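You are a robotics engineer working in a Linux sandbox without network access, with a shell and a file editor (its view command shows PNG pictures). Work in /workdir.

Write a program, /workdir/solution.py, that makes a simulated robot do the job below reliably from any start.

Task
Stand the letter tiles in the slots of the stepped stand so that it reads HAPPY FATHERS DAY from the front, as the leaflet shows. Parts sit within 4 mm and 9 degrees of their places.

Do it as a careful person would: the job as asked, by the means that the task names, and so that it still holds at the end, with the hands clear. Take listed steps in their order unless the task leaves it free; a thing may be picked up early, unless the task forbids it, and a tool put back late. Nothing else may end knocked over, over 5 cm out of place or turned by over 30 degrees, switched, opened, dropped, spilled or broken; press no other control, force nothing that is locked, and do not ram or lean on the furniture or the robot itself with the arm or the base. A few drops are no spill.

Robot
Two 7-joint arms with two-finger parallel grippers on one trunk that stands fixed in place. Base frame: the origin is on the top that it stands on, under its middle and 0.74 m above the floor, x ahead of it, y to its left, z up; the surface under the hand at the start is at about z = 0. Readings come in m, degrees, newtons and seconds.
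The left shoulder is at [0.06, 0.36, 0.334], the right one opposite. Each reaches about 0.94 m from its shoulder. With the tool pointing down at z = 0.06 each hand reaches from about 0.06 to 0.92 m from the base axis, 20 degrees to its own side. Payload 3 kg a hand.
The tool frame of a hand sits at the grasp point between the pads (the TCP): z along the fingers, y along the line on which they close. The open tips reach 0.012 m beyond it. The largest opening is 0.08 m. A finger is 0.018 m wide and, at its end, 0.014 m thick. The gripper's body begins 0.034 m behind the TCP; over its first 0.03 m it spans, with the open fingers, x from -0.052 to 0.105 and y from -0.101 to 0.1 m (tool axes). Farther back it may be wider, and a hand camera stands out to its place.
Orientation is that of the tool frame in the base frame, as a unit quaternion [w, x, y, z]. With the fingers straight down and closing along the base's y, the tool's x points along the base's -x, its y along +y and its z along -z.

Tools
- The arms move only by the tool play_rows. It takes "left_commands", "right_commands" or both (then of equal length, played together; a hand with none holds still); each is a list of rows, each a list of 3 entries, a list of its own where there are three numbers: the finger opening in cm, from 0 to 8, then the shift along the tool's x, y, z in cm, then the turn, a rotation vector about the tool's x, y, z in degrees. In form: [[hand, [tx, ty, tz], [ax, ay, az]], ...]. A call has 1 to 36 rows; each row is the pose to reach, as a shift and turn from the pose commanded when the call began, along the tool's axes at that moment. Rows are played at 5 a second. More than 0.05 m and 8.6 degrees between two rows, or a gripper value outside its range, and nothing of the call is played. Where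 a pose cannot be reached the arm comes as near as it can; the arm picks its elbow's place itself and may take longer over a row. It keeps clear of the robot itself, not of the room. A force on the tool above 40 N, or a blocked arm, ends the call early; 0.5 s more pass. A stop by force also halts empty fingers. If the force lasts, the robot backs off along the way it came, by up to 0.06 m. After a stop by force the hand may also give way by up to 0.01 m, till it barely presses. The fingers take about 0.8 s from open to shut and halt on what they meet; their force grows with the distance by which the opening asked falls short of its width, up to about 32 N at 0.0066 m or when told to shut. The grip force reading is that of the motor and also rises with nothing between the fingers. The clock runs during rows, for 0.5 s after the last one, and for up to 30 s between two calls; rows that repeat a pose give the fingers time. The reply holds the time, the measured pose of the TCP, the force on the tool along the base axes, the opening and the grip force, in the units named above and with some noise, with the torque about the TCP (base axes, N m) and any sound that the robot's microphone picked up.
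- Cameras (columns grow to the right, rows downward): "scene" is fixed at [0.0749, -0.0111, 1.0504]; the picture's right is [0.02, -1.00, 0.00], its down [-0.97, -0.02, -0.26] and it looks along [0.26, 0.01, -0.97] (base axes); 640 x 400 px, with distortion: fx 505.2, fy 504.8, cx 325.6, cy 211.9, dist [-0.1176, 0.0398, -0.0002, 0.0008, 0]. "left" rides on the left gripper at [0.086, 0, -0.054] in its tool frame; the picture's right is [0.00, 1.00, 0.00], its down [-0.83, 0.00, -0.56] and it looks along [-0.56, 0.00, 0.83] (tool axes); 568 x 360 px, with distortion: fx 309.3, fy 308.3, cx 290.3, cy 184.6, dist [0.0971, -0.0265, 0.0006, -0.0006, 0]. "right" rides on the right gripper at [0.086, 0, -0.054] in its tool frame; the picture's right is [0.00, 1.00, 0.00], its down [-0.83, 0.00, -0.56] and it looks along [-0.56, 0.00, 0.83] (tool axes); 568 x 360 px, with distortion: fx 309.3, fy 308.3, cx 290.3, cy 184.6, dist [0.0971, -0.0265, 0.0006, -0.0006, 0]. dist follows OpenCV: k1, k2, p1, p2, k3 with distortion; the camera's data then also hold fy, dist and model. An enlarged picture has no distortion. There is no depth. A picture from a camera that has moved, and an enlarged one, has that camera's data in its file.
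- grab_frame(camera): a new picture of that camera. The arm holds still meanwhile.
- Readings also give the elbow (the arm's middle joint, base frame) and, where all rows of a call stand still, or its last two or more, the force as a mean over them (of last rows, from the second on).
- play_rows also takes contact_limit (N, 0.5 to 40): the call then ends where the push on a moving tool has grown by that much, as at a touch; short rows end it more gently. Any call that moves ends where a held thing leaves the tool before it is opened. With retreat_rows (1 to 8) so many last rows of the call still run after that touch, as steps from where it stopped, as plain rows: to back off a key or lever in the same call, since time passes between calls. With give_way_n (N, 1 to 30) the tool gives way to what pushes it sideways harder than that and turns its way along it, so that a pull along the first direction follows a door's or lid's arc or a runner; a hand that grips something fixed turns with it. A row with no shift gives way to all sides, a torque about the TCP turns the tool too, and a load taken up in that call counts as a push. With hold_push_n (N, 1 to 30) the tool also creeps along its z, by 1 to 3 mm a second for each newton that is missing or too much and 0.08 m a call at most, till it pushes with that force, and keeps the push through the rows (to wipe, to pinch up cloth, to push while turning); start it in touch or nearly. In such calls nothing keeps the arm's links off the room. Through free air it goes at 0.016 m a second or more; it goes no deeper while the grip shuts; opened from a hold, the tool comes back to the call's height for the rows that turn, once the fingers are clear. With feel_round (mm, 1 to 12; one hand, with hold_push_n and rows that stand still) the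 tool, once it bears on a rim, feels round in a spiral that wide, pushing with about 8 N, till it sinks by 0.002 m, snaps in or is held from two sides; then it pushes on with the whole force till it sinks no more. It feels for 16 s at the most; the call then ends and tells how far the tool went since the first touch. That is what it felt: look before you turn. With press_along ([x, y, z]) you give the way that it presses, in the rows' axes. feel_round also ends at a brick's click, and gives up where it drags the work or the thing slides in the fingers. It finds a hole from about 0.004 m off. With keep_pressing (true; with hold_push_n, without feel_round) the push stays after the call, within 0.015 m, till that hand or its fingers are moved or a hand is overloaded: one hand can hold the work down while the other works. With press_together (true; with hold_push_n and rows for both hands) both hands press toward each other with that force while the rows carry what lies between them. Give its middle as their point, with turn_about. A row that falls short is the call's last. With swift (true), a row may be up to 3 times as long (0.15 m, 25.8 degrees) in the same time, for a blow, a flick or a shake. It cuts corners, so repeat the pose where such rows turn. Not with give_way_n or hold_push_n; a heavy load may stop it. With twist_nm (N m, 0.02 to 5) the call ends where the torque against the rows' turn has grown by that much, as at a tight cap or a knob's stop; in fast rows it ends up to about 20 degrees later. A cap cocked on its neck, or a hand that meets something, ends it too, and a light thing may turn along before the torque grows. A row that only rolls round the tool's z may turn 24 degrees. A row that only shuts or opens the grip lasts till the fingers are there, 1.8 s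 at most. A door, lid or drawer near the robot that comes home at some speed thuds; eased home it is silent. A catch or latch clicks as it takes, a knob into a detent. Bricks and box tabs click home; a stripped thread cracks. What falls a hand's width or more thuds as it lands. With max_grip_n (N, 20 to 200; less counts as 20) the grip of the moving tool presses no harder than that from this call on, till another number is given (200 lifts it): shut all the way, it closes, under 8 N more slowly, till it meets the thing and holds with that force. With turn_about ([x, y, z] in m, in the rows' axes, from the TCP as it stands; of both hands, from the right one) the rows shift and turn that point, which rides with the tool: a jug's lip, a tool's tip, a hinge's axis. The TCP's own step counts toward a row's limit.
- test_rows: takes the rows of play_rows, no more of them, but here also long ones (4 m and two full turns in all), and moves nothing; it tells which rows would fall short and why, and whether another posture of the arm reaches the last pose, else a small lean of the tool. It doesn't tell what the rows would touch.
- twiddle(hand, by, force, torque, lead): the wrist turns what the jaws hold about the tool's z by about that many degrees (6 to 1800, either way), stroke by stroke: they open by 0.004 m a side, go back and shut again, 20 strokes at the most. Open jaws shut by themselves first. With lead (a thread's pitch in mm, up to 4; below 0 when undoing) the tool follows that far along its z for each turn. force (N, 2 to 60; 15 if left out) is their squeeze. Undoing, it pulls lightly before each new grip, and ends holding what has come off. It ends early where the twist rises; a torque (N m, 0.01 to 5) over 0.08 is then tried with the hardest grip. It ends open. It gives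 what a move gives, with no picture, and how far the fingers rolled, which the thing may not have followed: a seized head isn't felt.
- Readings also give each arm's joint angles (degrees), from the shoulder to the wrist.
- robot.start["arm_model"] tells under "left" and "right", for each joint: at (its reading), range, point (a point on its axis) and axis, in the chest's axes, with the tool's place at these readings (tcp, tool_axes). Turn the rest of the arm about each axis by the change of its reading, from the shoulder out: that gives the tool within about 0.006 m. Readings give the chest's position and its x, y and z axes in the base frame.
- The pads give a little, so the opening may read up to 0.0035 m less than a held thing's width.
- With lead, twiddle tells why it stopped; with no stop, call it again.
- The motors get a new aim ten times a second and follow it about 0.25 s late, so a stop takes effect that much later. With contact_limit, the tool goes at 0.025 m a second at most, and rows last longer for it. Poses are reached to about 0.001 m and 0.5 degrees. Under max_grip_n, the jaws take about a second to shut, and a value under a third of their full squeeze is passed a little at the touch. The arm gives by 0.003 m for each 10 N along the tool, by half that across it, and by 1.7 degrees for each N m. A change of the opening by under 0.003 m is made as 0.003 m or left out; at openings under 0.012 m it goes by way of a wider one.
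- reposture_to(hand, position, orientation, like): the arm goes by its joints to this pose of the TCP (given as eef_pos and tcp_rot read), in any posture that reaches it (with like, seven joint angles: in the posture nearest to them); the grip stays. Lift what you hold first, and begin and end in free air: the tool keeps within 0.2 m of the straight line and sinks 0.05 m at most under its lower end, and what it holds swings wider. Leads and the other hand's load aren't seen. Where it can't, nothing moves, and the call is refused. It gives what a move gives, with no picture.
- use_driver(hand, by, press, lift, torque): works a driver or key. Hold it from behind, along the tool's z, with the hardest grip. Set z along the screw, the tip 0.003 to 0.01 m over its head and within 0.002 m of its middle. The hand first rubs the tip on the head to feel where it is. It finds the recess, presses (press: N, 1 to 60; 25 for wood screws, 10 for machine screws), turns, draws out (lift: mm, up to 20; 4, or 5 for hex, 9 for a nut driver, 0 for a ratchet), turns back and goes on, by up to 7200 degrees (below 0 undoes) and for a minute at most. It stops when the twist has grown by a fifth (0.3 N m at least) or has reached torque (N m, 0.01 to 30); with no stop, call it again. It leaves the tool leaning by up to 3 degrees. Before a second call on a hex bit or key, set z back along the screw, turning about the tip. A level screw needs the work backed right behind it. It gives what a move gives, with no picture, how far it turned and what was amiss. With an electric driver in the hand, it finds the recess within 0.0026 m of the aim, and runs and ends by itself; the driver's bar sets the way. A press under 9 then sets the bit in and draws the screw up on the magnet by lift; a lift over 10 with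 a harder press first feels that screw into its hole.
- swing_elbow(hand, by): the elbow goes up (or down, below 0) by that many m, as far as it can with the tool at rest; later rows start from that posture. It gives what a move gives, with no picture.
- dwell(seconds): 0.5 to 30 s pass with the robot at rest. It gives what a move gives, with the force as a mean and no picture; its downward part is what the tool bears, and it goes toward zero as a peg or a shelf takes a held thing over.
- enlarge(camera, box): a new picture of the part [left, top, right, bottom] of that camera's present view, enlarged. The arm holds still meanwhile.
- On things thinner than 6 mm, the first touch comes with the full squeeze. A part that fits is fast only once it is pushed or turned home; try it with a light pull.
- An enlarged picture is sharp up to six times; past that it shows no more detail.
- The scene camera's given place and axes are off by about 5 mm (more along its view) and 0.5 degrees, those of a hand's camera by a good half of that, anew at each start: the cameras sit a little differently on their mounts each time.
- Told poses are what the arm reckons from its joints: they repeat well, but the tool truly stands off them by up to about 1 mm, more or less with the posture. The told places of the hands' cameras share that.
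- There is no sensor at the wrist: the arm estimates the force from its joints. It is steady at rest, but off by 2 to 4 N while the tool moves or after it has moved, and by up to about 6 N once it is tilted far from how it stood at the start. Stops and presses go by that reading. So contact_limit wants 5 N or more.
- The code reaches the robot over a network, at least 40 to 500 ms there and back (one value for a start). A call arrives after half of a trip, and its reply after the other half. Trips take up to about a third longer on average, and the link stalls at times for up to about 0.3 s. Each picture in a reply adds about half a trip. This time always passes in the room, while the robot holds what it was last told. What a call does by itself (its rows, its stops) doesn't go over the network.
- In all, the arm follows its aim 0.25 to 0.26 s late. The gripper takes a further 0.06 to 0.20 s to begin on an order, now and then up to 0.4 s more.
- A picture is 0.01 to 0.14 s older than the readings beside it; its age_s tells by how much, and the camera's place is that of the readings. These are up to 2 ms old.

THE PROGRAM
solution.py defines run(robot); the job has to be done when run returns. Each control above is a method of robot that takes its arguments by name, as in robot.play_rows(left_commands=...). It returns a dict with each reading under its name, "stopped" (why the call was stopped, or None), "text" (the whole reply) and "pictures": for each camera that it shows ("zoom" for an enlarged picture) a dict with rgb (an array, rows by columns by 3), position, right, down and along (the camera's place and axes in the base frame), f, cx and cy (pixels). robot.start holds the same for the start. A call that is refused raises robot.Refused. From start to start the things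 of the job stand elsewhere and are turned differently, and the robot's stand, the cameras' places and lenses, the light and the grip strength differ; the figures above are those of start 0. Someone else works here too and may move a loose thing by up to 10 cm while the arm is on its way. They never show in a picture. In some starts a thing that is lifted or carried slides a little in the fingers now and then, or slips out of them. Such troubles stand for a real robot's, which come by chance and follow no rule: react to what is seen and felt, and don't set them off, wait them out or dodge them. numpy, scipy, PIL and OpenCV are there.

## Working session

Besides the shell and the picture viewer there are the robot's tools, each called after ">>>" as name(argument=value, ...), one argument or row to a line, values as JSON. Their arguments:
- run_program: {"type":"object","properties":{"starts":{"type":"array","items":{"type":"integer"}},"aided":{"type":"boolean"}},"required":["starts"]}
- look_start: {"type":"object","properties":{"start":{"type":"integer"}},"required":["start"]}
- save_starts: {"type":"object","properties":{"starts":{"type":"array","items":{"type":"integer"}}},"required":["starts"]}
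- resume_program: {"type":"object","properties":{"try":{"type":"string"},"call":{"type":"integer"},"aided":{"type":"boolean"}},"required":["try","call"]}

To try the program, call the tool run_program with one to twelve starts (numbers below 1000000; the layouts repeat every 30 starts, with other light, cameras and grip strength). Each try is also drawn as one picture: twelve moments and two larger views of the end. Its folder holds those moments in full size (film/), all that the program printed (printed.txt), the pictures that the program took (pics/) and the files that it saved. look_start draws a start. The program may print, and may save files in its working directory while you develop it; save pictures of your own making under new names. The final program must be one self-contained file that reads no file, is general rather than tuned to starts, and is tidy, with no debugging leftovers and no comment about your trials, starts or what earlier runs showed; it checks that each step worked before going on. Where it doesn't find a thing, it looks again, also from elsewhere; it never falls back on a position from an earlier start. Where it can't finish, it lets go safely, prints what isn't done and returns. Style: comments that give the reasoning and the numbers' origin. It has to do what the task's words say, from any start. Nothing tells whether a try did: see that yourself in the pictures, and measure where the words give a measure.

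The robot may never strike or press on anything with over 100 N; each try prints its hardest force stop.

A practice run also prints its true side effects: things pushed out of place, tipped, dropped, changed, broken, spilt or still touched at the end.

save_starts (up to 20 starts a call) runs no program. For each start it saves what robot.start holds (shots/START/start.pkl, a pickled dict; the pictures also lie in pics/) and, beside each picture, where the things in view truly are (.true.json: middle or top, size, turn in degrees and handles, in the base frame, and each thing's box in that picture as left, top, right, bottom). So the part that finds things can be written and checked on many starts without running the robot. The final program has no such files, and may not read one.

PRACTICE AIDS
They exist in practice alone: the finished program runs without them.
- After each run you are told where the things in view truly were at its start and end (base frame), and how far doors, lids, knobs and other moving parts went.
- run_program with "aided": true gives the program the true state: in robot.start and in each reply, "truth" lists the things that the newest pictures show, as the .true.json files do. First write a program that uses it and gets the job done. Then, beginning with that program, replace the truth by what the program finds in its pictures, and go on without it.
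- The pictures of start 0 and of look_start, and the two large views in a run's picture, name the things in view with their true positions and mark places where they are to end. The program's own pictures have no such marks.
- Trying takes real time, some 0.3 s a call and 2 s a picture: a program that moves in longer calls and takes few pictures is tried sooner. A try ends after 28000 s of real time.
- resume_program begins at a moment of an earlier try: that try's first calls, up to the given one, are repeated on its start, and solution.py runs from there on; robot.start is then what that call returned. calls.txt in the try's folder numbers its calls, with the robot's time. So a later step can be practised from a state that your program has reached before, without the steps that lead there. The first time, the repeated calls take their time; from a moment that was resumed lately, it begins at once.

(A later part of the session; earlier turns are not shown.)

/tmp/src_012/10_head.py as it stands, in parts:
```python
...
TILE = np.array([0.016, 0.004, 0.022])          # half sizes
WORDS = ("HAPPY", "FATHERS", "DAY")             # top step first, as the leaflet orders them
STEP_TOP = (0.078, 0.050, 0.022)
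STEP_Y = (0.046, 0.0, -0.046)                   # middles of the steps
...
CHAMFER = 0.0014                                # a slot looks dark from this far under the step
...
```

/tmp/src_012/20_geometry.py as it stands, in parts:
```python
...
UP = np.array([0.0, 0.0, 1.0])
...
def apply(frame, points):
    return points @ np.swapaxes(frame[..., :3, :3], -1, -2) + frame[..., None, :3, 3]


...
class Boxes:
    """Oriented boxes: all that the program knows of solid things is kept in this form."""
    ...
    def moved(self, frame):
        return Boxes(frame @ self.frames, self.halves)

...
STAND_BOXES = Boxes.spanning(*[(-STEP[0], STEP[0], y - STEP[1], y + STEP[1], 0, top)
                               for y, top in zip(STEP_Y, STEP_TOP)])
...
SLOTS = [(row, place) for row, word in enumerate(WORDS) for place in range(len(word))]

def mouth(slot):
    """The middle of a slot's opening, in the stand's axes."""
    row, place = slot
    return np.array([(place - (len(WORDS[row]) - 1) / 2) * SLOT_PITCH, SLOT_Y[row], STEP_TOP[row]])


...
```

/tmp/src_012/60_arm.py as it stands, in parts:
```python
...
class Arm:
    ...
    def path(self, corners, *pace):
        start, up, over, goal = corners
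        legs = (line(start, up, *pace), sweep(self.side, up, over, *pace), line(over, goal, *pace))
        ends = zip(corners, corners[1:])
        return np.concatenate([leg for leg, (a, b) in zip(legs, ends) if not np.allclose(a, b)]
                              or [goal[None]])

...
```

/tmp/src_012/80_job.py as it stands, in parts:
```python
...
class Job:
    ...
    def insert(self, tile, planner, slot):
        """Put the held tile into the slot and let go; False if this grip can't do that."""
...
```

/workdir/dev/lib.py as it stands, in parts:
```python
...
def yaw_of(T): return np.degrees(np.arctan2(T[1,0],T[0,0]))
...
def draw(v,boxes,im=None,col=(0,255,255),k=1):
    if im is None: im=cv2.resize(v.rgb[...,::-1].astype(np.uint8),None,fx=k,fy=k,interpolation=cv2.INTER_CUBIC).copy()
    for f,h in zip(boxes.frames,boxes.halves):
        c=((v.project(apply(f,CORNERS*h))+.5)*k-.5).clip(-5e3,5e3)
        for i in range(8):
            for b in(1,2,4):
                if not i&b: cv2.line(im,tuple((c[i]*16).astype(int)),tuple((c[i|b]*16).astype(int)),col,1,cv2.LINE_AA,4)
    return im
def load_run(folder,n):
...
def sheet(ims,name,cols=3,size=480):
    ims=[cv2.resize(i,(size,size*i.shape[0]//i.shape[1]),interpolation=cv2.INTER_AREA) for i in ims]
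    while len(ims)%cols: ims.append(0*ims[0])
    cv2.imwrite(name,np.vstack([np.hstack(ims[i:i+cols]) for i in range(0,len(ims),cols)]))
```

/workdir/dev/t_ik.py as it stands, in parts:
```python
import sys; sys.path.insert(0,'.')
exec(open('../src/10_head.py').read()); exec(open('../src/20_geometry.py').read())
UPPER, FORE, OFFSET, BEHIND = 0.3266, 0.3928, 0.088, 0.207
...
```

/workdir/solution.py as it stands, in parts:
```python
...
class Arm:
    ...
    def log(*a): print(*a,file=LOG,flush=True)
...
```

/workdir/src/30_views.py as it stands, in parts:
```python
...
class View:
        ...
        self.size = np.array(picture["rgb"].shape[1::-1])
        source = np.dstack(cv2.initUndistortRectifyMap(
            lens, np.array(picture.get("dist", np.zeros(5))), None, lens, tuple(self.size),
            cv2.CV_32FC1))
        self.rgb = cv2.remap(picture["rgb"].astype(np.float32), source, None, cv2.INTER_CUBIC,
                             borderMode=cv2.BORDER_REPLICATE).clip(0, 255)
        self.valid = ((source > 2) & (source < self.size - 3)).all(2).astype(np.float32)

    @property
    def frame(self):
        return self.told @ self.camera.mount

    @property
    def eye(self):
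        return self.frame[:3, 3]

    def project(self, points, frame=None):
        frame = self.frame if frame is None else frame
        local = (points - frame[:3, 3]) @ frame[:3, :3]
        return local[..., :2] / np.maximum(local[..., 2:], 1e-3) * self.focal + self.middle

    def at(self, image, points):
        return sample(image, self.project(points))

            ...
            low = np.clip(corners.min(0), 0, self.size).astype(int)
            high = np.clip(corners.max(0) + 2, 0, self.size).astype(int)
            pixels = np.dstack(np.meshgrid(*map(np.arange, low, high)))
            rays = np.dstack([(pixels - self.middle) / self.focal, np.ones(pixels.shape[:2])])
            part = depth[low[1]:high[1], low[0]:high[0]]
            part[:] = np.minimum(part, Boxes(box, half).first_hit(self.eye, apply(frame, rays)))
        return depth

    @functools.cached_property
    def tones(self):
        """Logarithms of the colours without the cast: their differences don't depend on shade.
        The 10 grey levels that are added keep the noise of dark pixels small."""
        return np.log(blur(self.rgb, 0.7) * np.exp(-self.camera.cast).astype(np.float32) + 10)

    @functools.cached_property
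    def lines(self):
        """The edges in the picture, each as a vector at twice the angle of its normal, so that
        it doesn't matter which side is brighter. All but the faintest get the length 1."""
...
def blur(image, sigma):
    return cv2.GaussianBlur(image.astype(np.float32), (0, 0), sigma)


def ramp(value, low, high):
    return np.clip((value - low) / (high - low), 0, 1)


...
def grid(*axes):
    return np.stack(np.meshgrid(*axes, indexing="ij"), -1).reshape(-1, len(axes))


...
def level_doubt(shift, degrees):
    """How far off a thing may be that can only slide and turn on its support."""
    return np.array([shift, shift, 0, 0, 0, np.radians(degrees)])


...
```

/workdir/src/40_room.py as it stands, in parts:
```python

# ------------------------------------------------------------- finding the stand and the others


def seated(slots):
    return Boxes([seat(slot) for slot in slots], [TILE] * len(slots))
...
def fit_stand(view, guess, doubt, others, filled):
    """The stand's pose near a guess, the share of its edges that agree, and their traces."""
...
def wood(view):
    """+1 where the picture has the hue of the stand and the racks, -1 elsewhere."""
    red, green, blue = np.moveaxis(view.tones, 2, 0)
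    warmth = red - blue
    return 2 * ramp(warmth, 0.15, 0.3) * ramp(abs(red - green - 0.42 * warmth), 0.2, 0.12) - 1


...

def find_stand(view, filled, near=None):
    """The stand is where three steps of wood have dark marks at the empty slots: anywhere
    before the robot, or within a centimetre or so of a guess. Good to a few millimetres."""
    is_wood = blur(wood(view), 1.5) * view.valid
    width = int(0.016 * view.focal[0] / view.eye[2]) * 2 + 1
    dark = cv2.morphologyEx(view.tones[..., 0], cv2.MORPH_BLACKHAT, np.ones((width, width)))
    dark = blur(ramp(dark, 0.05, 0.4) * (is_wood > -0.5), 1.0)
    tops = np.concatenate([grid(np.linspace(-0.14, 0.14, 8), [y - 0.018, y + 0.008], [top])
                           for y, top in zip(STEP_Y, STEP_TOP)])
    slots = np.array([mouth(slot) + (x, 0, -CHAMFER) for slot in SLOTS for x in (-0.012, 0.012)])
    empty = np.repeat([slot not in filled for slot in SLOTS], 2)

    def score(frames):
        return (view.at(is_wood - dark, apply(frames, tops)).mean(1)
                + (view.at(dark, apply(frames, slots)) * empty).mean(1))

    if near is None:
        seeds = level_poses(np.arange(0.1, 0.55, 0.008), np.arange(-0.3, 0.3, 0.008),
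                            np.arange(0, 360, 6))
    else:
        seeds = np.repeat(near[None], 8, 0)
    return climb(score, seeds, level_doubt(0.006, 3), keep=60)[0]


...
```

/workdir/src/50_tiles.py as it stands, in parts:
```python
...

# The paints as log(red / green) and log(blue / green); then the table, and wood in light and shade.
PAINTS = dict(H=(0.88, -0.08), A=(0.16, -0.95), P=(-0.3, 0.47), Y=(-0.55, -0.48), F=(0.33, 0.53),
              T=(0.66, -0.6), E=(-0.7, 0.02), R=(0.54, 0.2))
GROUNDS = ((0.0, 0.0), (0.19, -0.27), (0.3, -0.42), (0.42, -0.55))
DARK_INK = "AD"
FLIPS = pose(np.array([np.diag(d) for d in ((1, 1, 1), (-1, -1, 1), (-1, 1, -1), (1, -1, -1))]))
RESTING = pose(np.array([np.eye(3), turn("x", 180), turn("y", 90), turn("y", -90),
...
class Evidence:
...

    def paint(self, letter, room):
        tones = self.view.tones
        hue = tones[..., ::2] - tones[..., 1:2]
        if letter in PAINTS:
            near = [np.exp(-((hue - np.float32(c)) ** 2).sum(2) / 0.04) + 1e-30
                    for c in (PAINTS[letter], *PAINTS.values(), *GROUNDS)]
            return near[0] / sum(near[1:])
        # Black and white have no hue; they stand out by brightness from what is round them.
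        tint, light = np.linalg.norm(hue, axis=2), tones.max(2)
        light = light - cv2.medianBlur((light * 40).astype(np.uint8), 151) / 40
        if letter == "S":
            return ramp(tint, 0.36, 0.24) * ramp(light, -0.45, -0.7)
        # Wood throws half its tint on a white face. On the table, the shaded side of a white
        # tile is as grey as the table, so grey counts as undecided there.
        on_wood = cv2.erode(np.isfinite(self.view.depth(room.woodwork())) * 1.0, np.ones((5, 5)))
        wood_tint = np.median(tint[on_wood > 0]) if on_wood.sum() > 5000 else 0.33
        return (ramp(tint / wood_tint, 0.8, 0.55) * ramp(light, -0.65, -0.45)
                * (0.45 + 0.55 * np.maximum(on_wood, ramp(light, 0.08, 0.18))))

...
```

View /tmp/o.png

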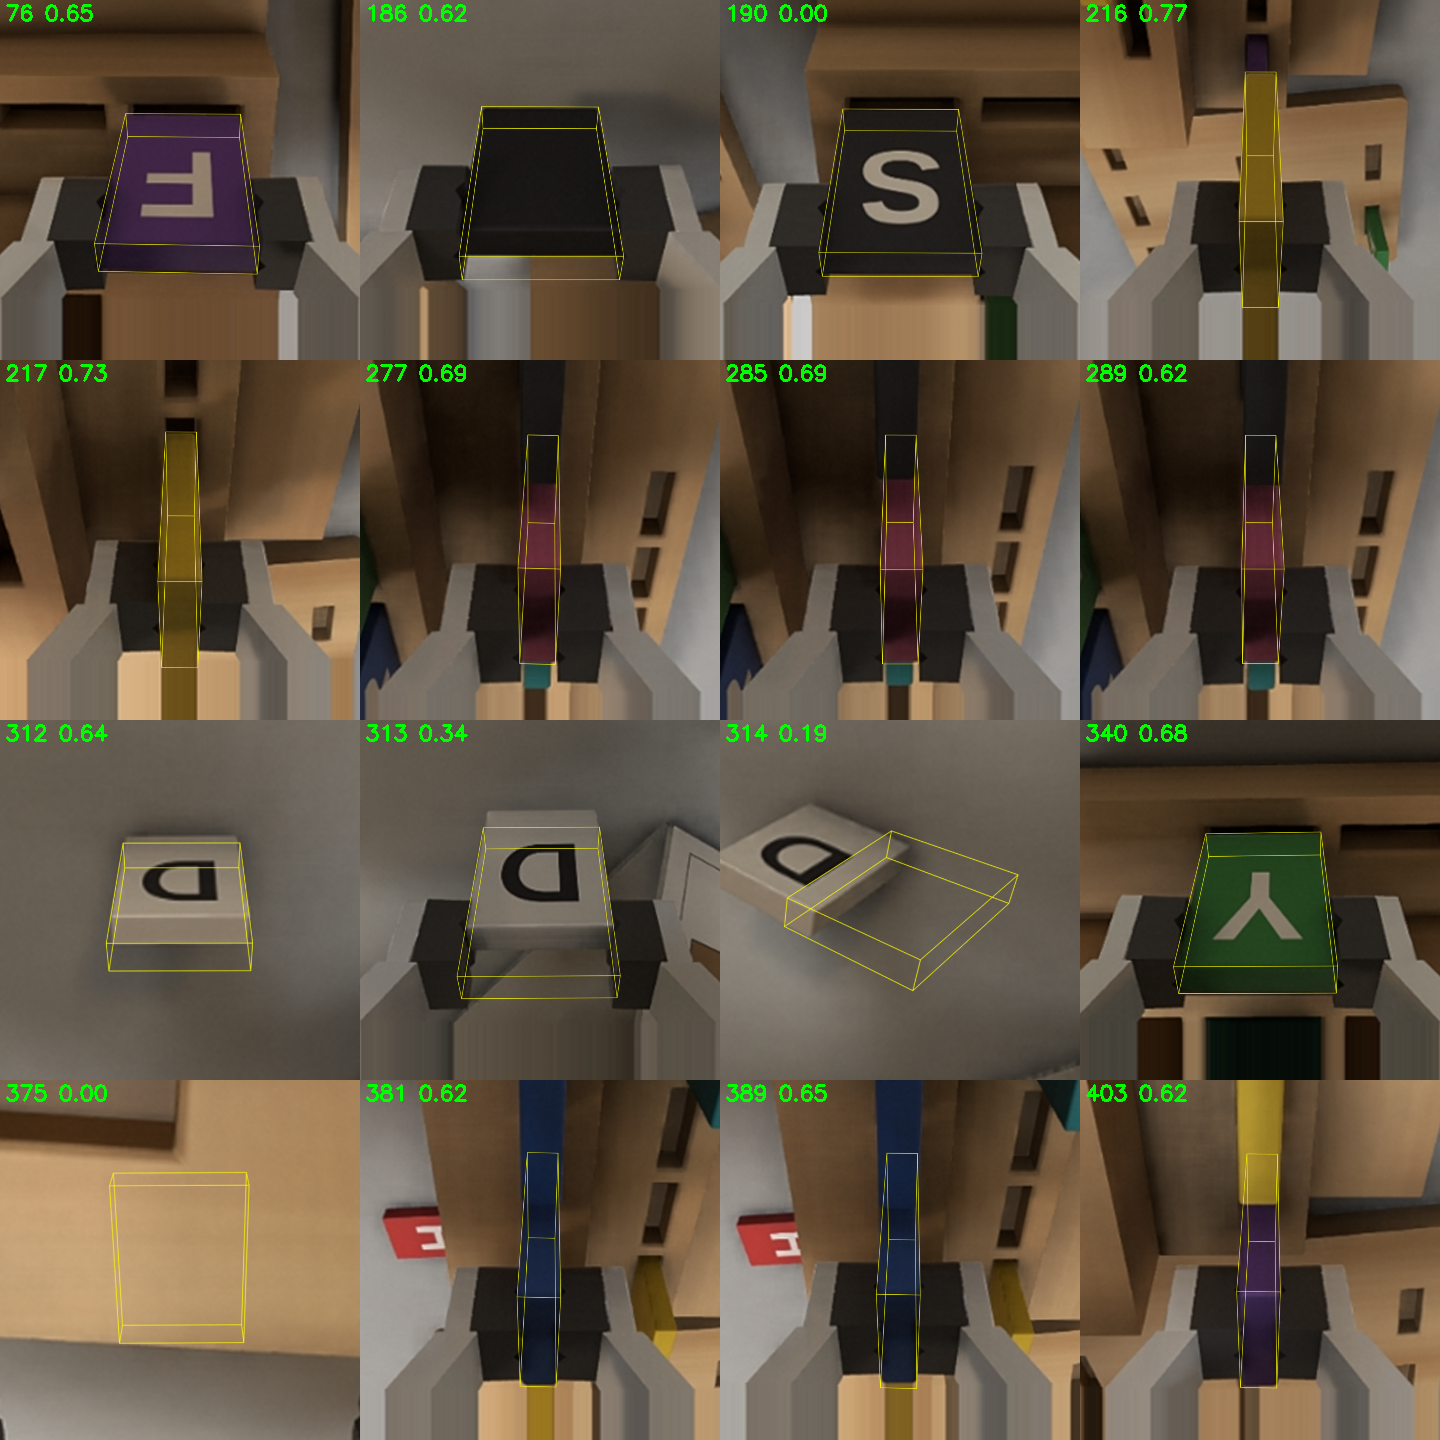

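```bash
cd /workdir; python3 - <<'E'
p='src/50_tiles.py'; s=open(p).read()
a=s.index('# The paints as'); b=s.index('DARK_INK')
paints=s[a:b]; s=s[:a]+s[b:]
a=s.index('    def paint(self, letter, room):'); b=s.index("        # Wood throws half")
s=s[:a]+'''    def paint(self, letter, room):
        if letter in PAINTS:
            return painted(self.view, letter)
        # Black and white have no hue. They stand out by brightness from what is round them,
        # and black reflects under a third of what the brighter parts of a picture do.
        tint, level = np.linalg.norm(self.view.hue, axis=2), self.view.tones.max(2)
        light = level - cv2.medianBlur((level * 40).astype(np.uint8), 151) / 40
        if letter == "S":
            return ramp(tint, 0.36, 0.24) * np.maximum(
                ramp(light, -0.45, -0.7), ramp(level - np.percentile(level, 90), -1.0, -1.3))
'''+s[b:]
s=s.replace('DARK_INK = "AD"\n','DARK_INK = "AD"\n')
open(p,'w').write(s)
p='src/30_views.py'; s=open(p).read()
s=s.replace('''    @functools.cached_property
    def lines(self):''','''    @property
    def hue(self):
        return self.tones[..., ::2] - self.tones[..., 1:2]

    @functools.cached_property
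    def lines(self):''')
open(p,'w').write(s)
p='src/40_room.py'; s=open(p).read()
s=s.replace('''and the others


''','''and the others

'''+paints+'''

def painted(view, letter):
    """From 0 to 1, how much nearer each pixel is to that letter's paint than to other hues."""
    near = [np.exp(-((view.hue - np.float32(hue)) ** 2).sum(2) / 0.04) + 1e-30
            for hue in (PAINTS[letter], *PAINTS.values(), *GROUNDS)]
    return near[0] / sum(near[1:])


''',1)
a=s.index('def find_stand'); b=s.index('    if near is None:')
s=s[:a]+'''def find_stand(view, filled, near=None):
    """The stand is where three steps of wood have dark marks at the empty slots and paint over
    the filled ones: anywhere before the robot, or within a centimetre or so of a guess."""
    is_wood = blur(wood(view), 1.5) * view.valid
    width = int(0.016 * view.focal[0] / view.eye[2]) * 2 + 1
    dark = cv2.morphologyEx(view.tones[..., 0], cv2.MORPH_BLACKHAT, np.ones((width, width)))
    dark = blur(ramp(dark, 0.05, 0.4) * (is_wood > -0.5), 1.0)
    tops = np.concatenate([grid(np.linspace(-0.14, 0.14, 8), [y - 0.018, y + 0.008], [top])
                           for y, top in zip(STEP_Y, STEP_TOP)])
    ends = grid((-0.012, 0.012), [0], [0])
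    marks = [(dark, mouth(slot) + ends - UP * CHAMFER) for slot in SLOTS if slot not in filled]
    marks += [(blur(painted(view, letter_of(slot)), 1.5), mouth(slot) + ends + UP * 0.03)
              for slot in filled if letter_of(slot) in PAINTS]

    def score(frames):
        return view.at(is_wood - dark, apply(frames, tops)).mean(1) + np.mean(
            [view.at(image, apply(frames, points)) for image, points in marks], (0, 2))

'''+s[b:]
open(p,'w').write(s)
p='src/20_geometry.py'; s=open(p).read()
s=s.replace('''def mouth(slot):''','''def letter_of(slot):
    return WORDS[slot[0]][slot[1]]


def mouth(slot):''')
open(p,'w').write(s.rstrip()+'\n')
E
cat > /tmp/a.py <<'E'
import sys; sys.path.insert(0,'dev')
from lib import *
ims=[]
for n in (1,367,368,369):
    v,r=load_run('runs/012_start0',n); t0=time.time()
    if n==1: tones=np.log(blur(v.rgb,2)+1).reshape(-1,3); v.camera.cast=np.median(tones-tones[:,1:2],0)
    loose=[t.frame for t in r.tiles if t.resting and not t.slot]
    g=find_stand(v,r.filled()); f,sh,_=fit_stand(v,g,level_doubt(.004,2),Boxes(loose,[TILE]*len(loose)),r.filled())
    print(n,sh,f[:3,3],yaw_of(f),time.time()-t0); ims.append(draw(v,STAND_BOXES.moved(f)))
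sheet(ims,'/tmp/o.png',2,640)
E
python3 /tmp/a.py;  python3 dev/t_see.py runs/012_start0 190 186 178 184 172 173 174 >/tmp/see.txt; python3 /tmp/a.py >/dev/null; cat /tmp/see.txt
```

```text
1 0.9639423076923077 [ 0.363 -0.007  0.   ] 82.34378521500882 1.1846890449523926
367 0.7391304347826086 [ 0.366 -0.004  0.   ] 81.3836040999451 1.463329553604126
368 0.16853932584269662 [ 0.329 -0.161  0.   ] 83.369721596174 1.5039584636688232
369 0.25886524822695034 [0.35  0.136 0.   ] 81.11560365871314 1.4931588172912598
172 S  was 0.69 now 0.88 [-1.3  0.8 -0.9] [3.4 0.6 0.4] z 26.2
173 S held was 0.66 now 0.91 [-0.3 -1.5  0.5] [-0.4 -0.2  0.8] z 147.6
174 S held was 0.97 now 0.98 [-0.1  1.1  0.8] [-3.9 -0.1  0.9] z 76.1
178 S held was 0.57 now 1.00 [0.5 1.6 1.1] [-3.6 -0.  -0. ] z 52.9
184 S held was 0.65 now 0.74 [-0.4  1.   0.8] [-1.9  0.3 -0.5] z 76.0
186 S held was 0.51 now 0.66 [0.3 1.1 1.1] [-0.1  0.1 -0. ] z 54.7
190 S held was 0.00 now 0.76 [ 0.1 -1.2  0.8] [-1.1  0.1  0.1] z 76.7
7 [0.684 0.753 0.881] 1s
```

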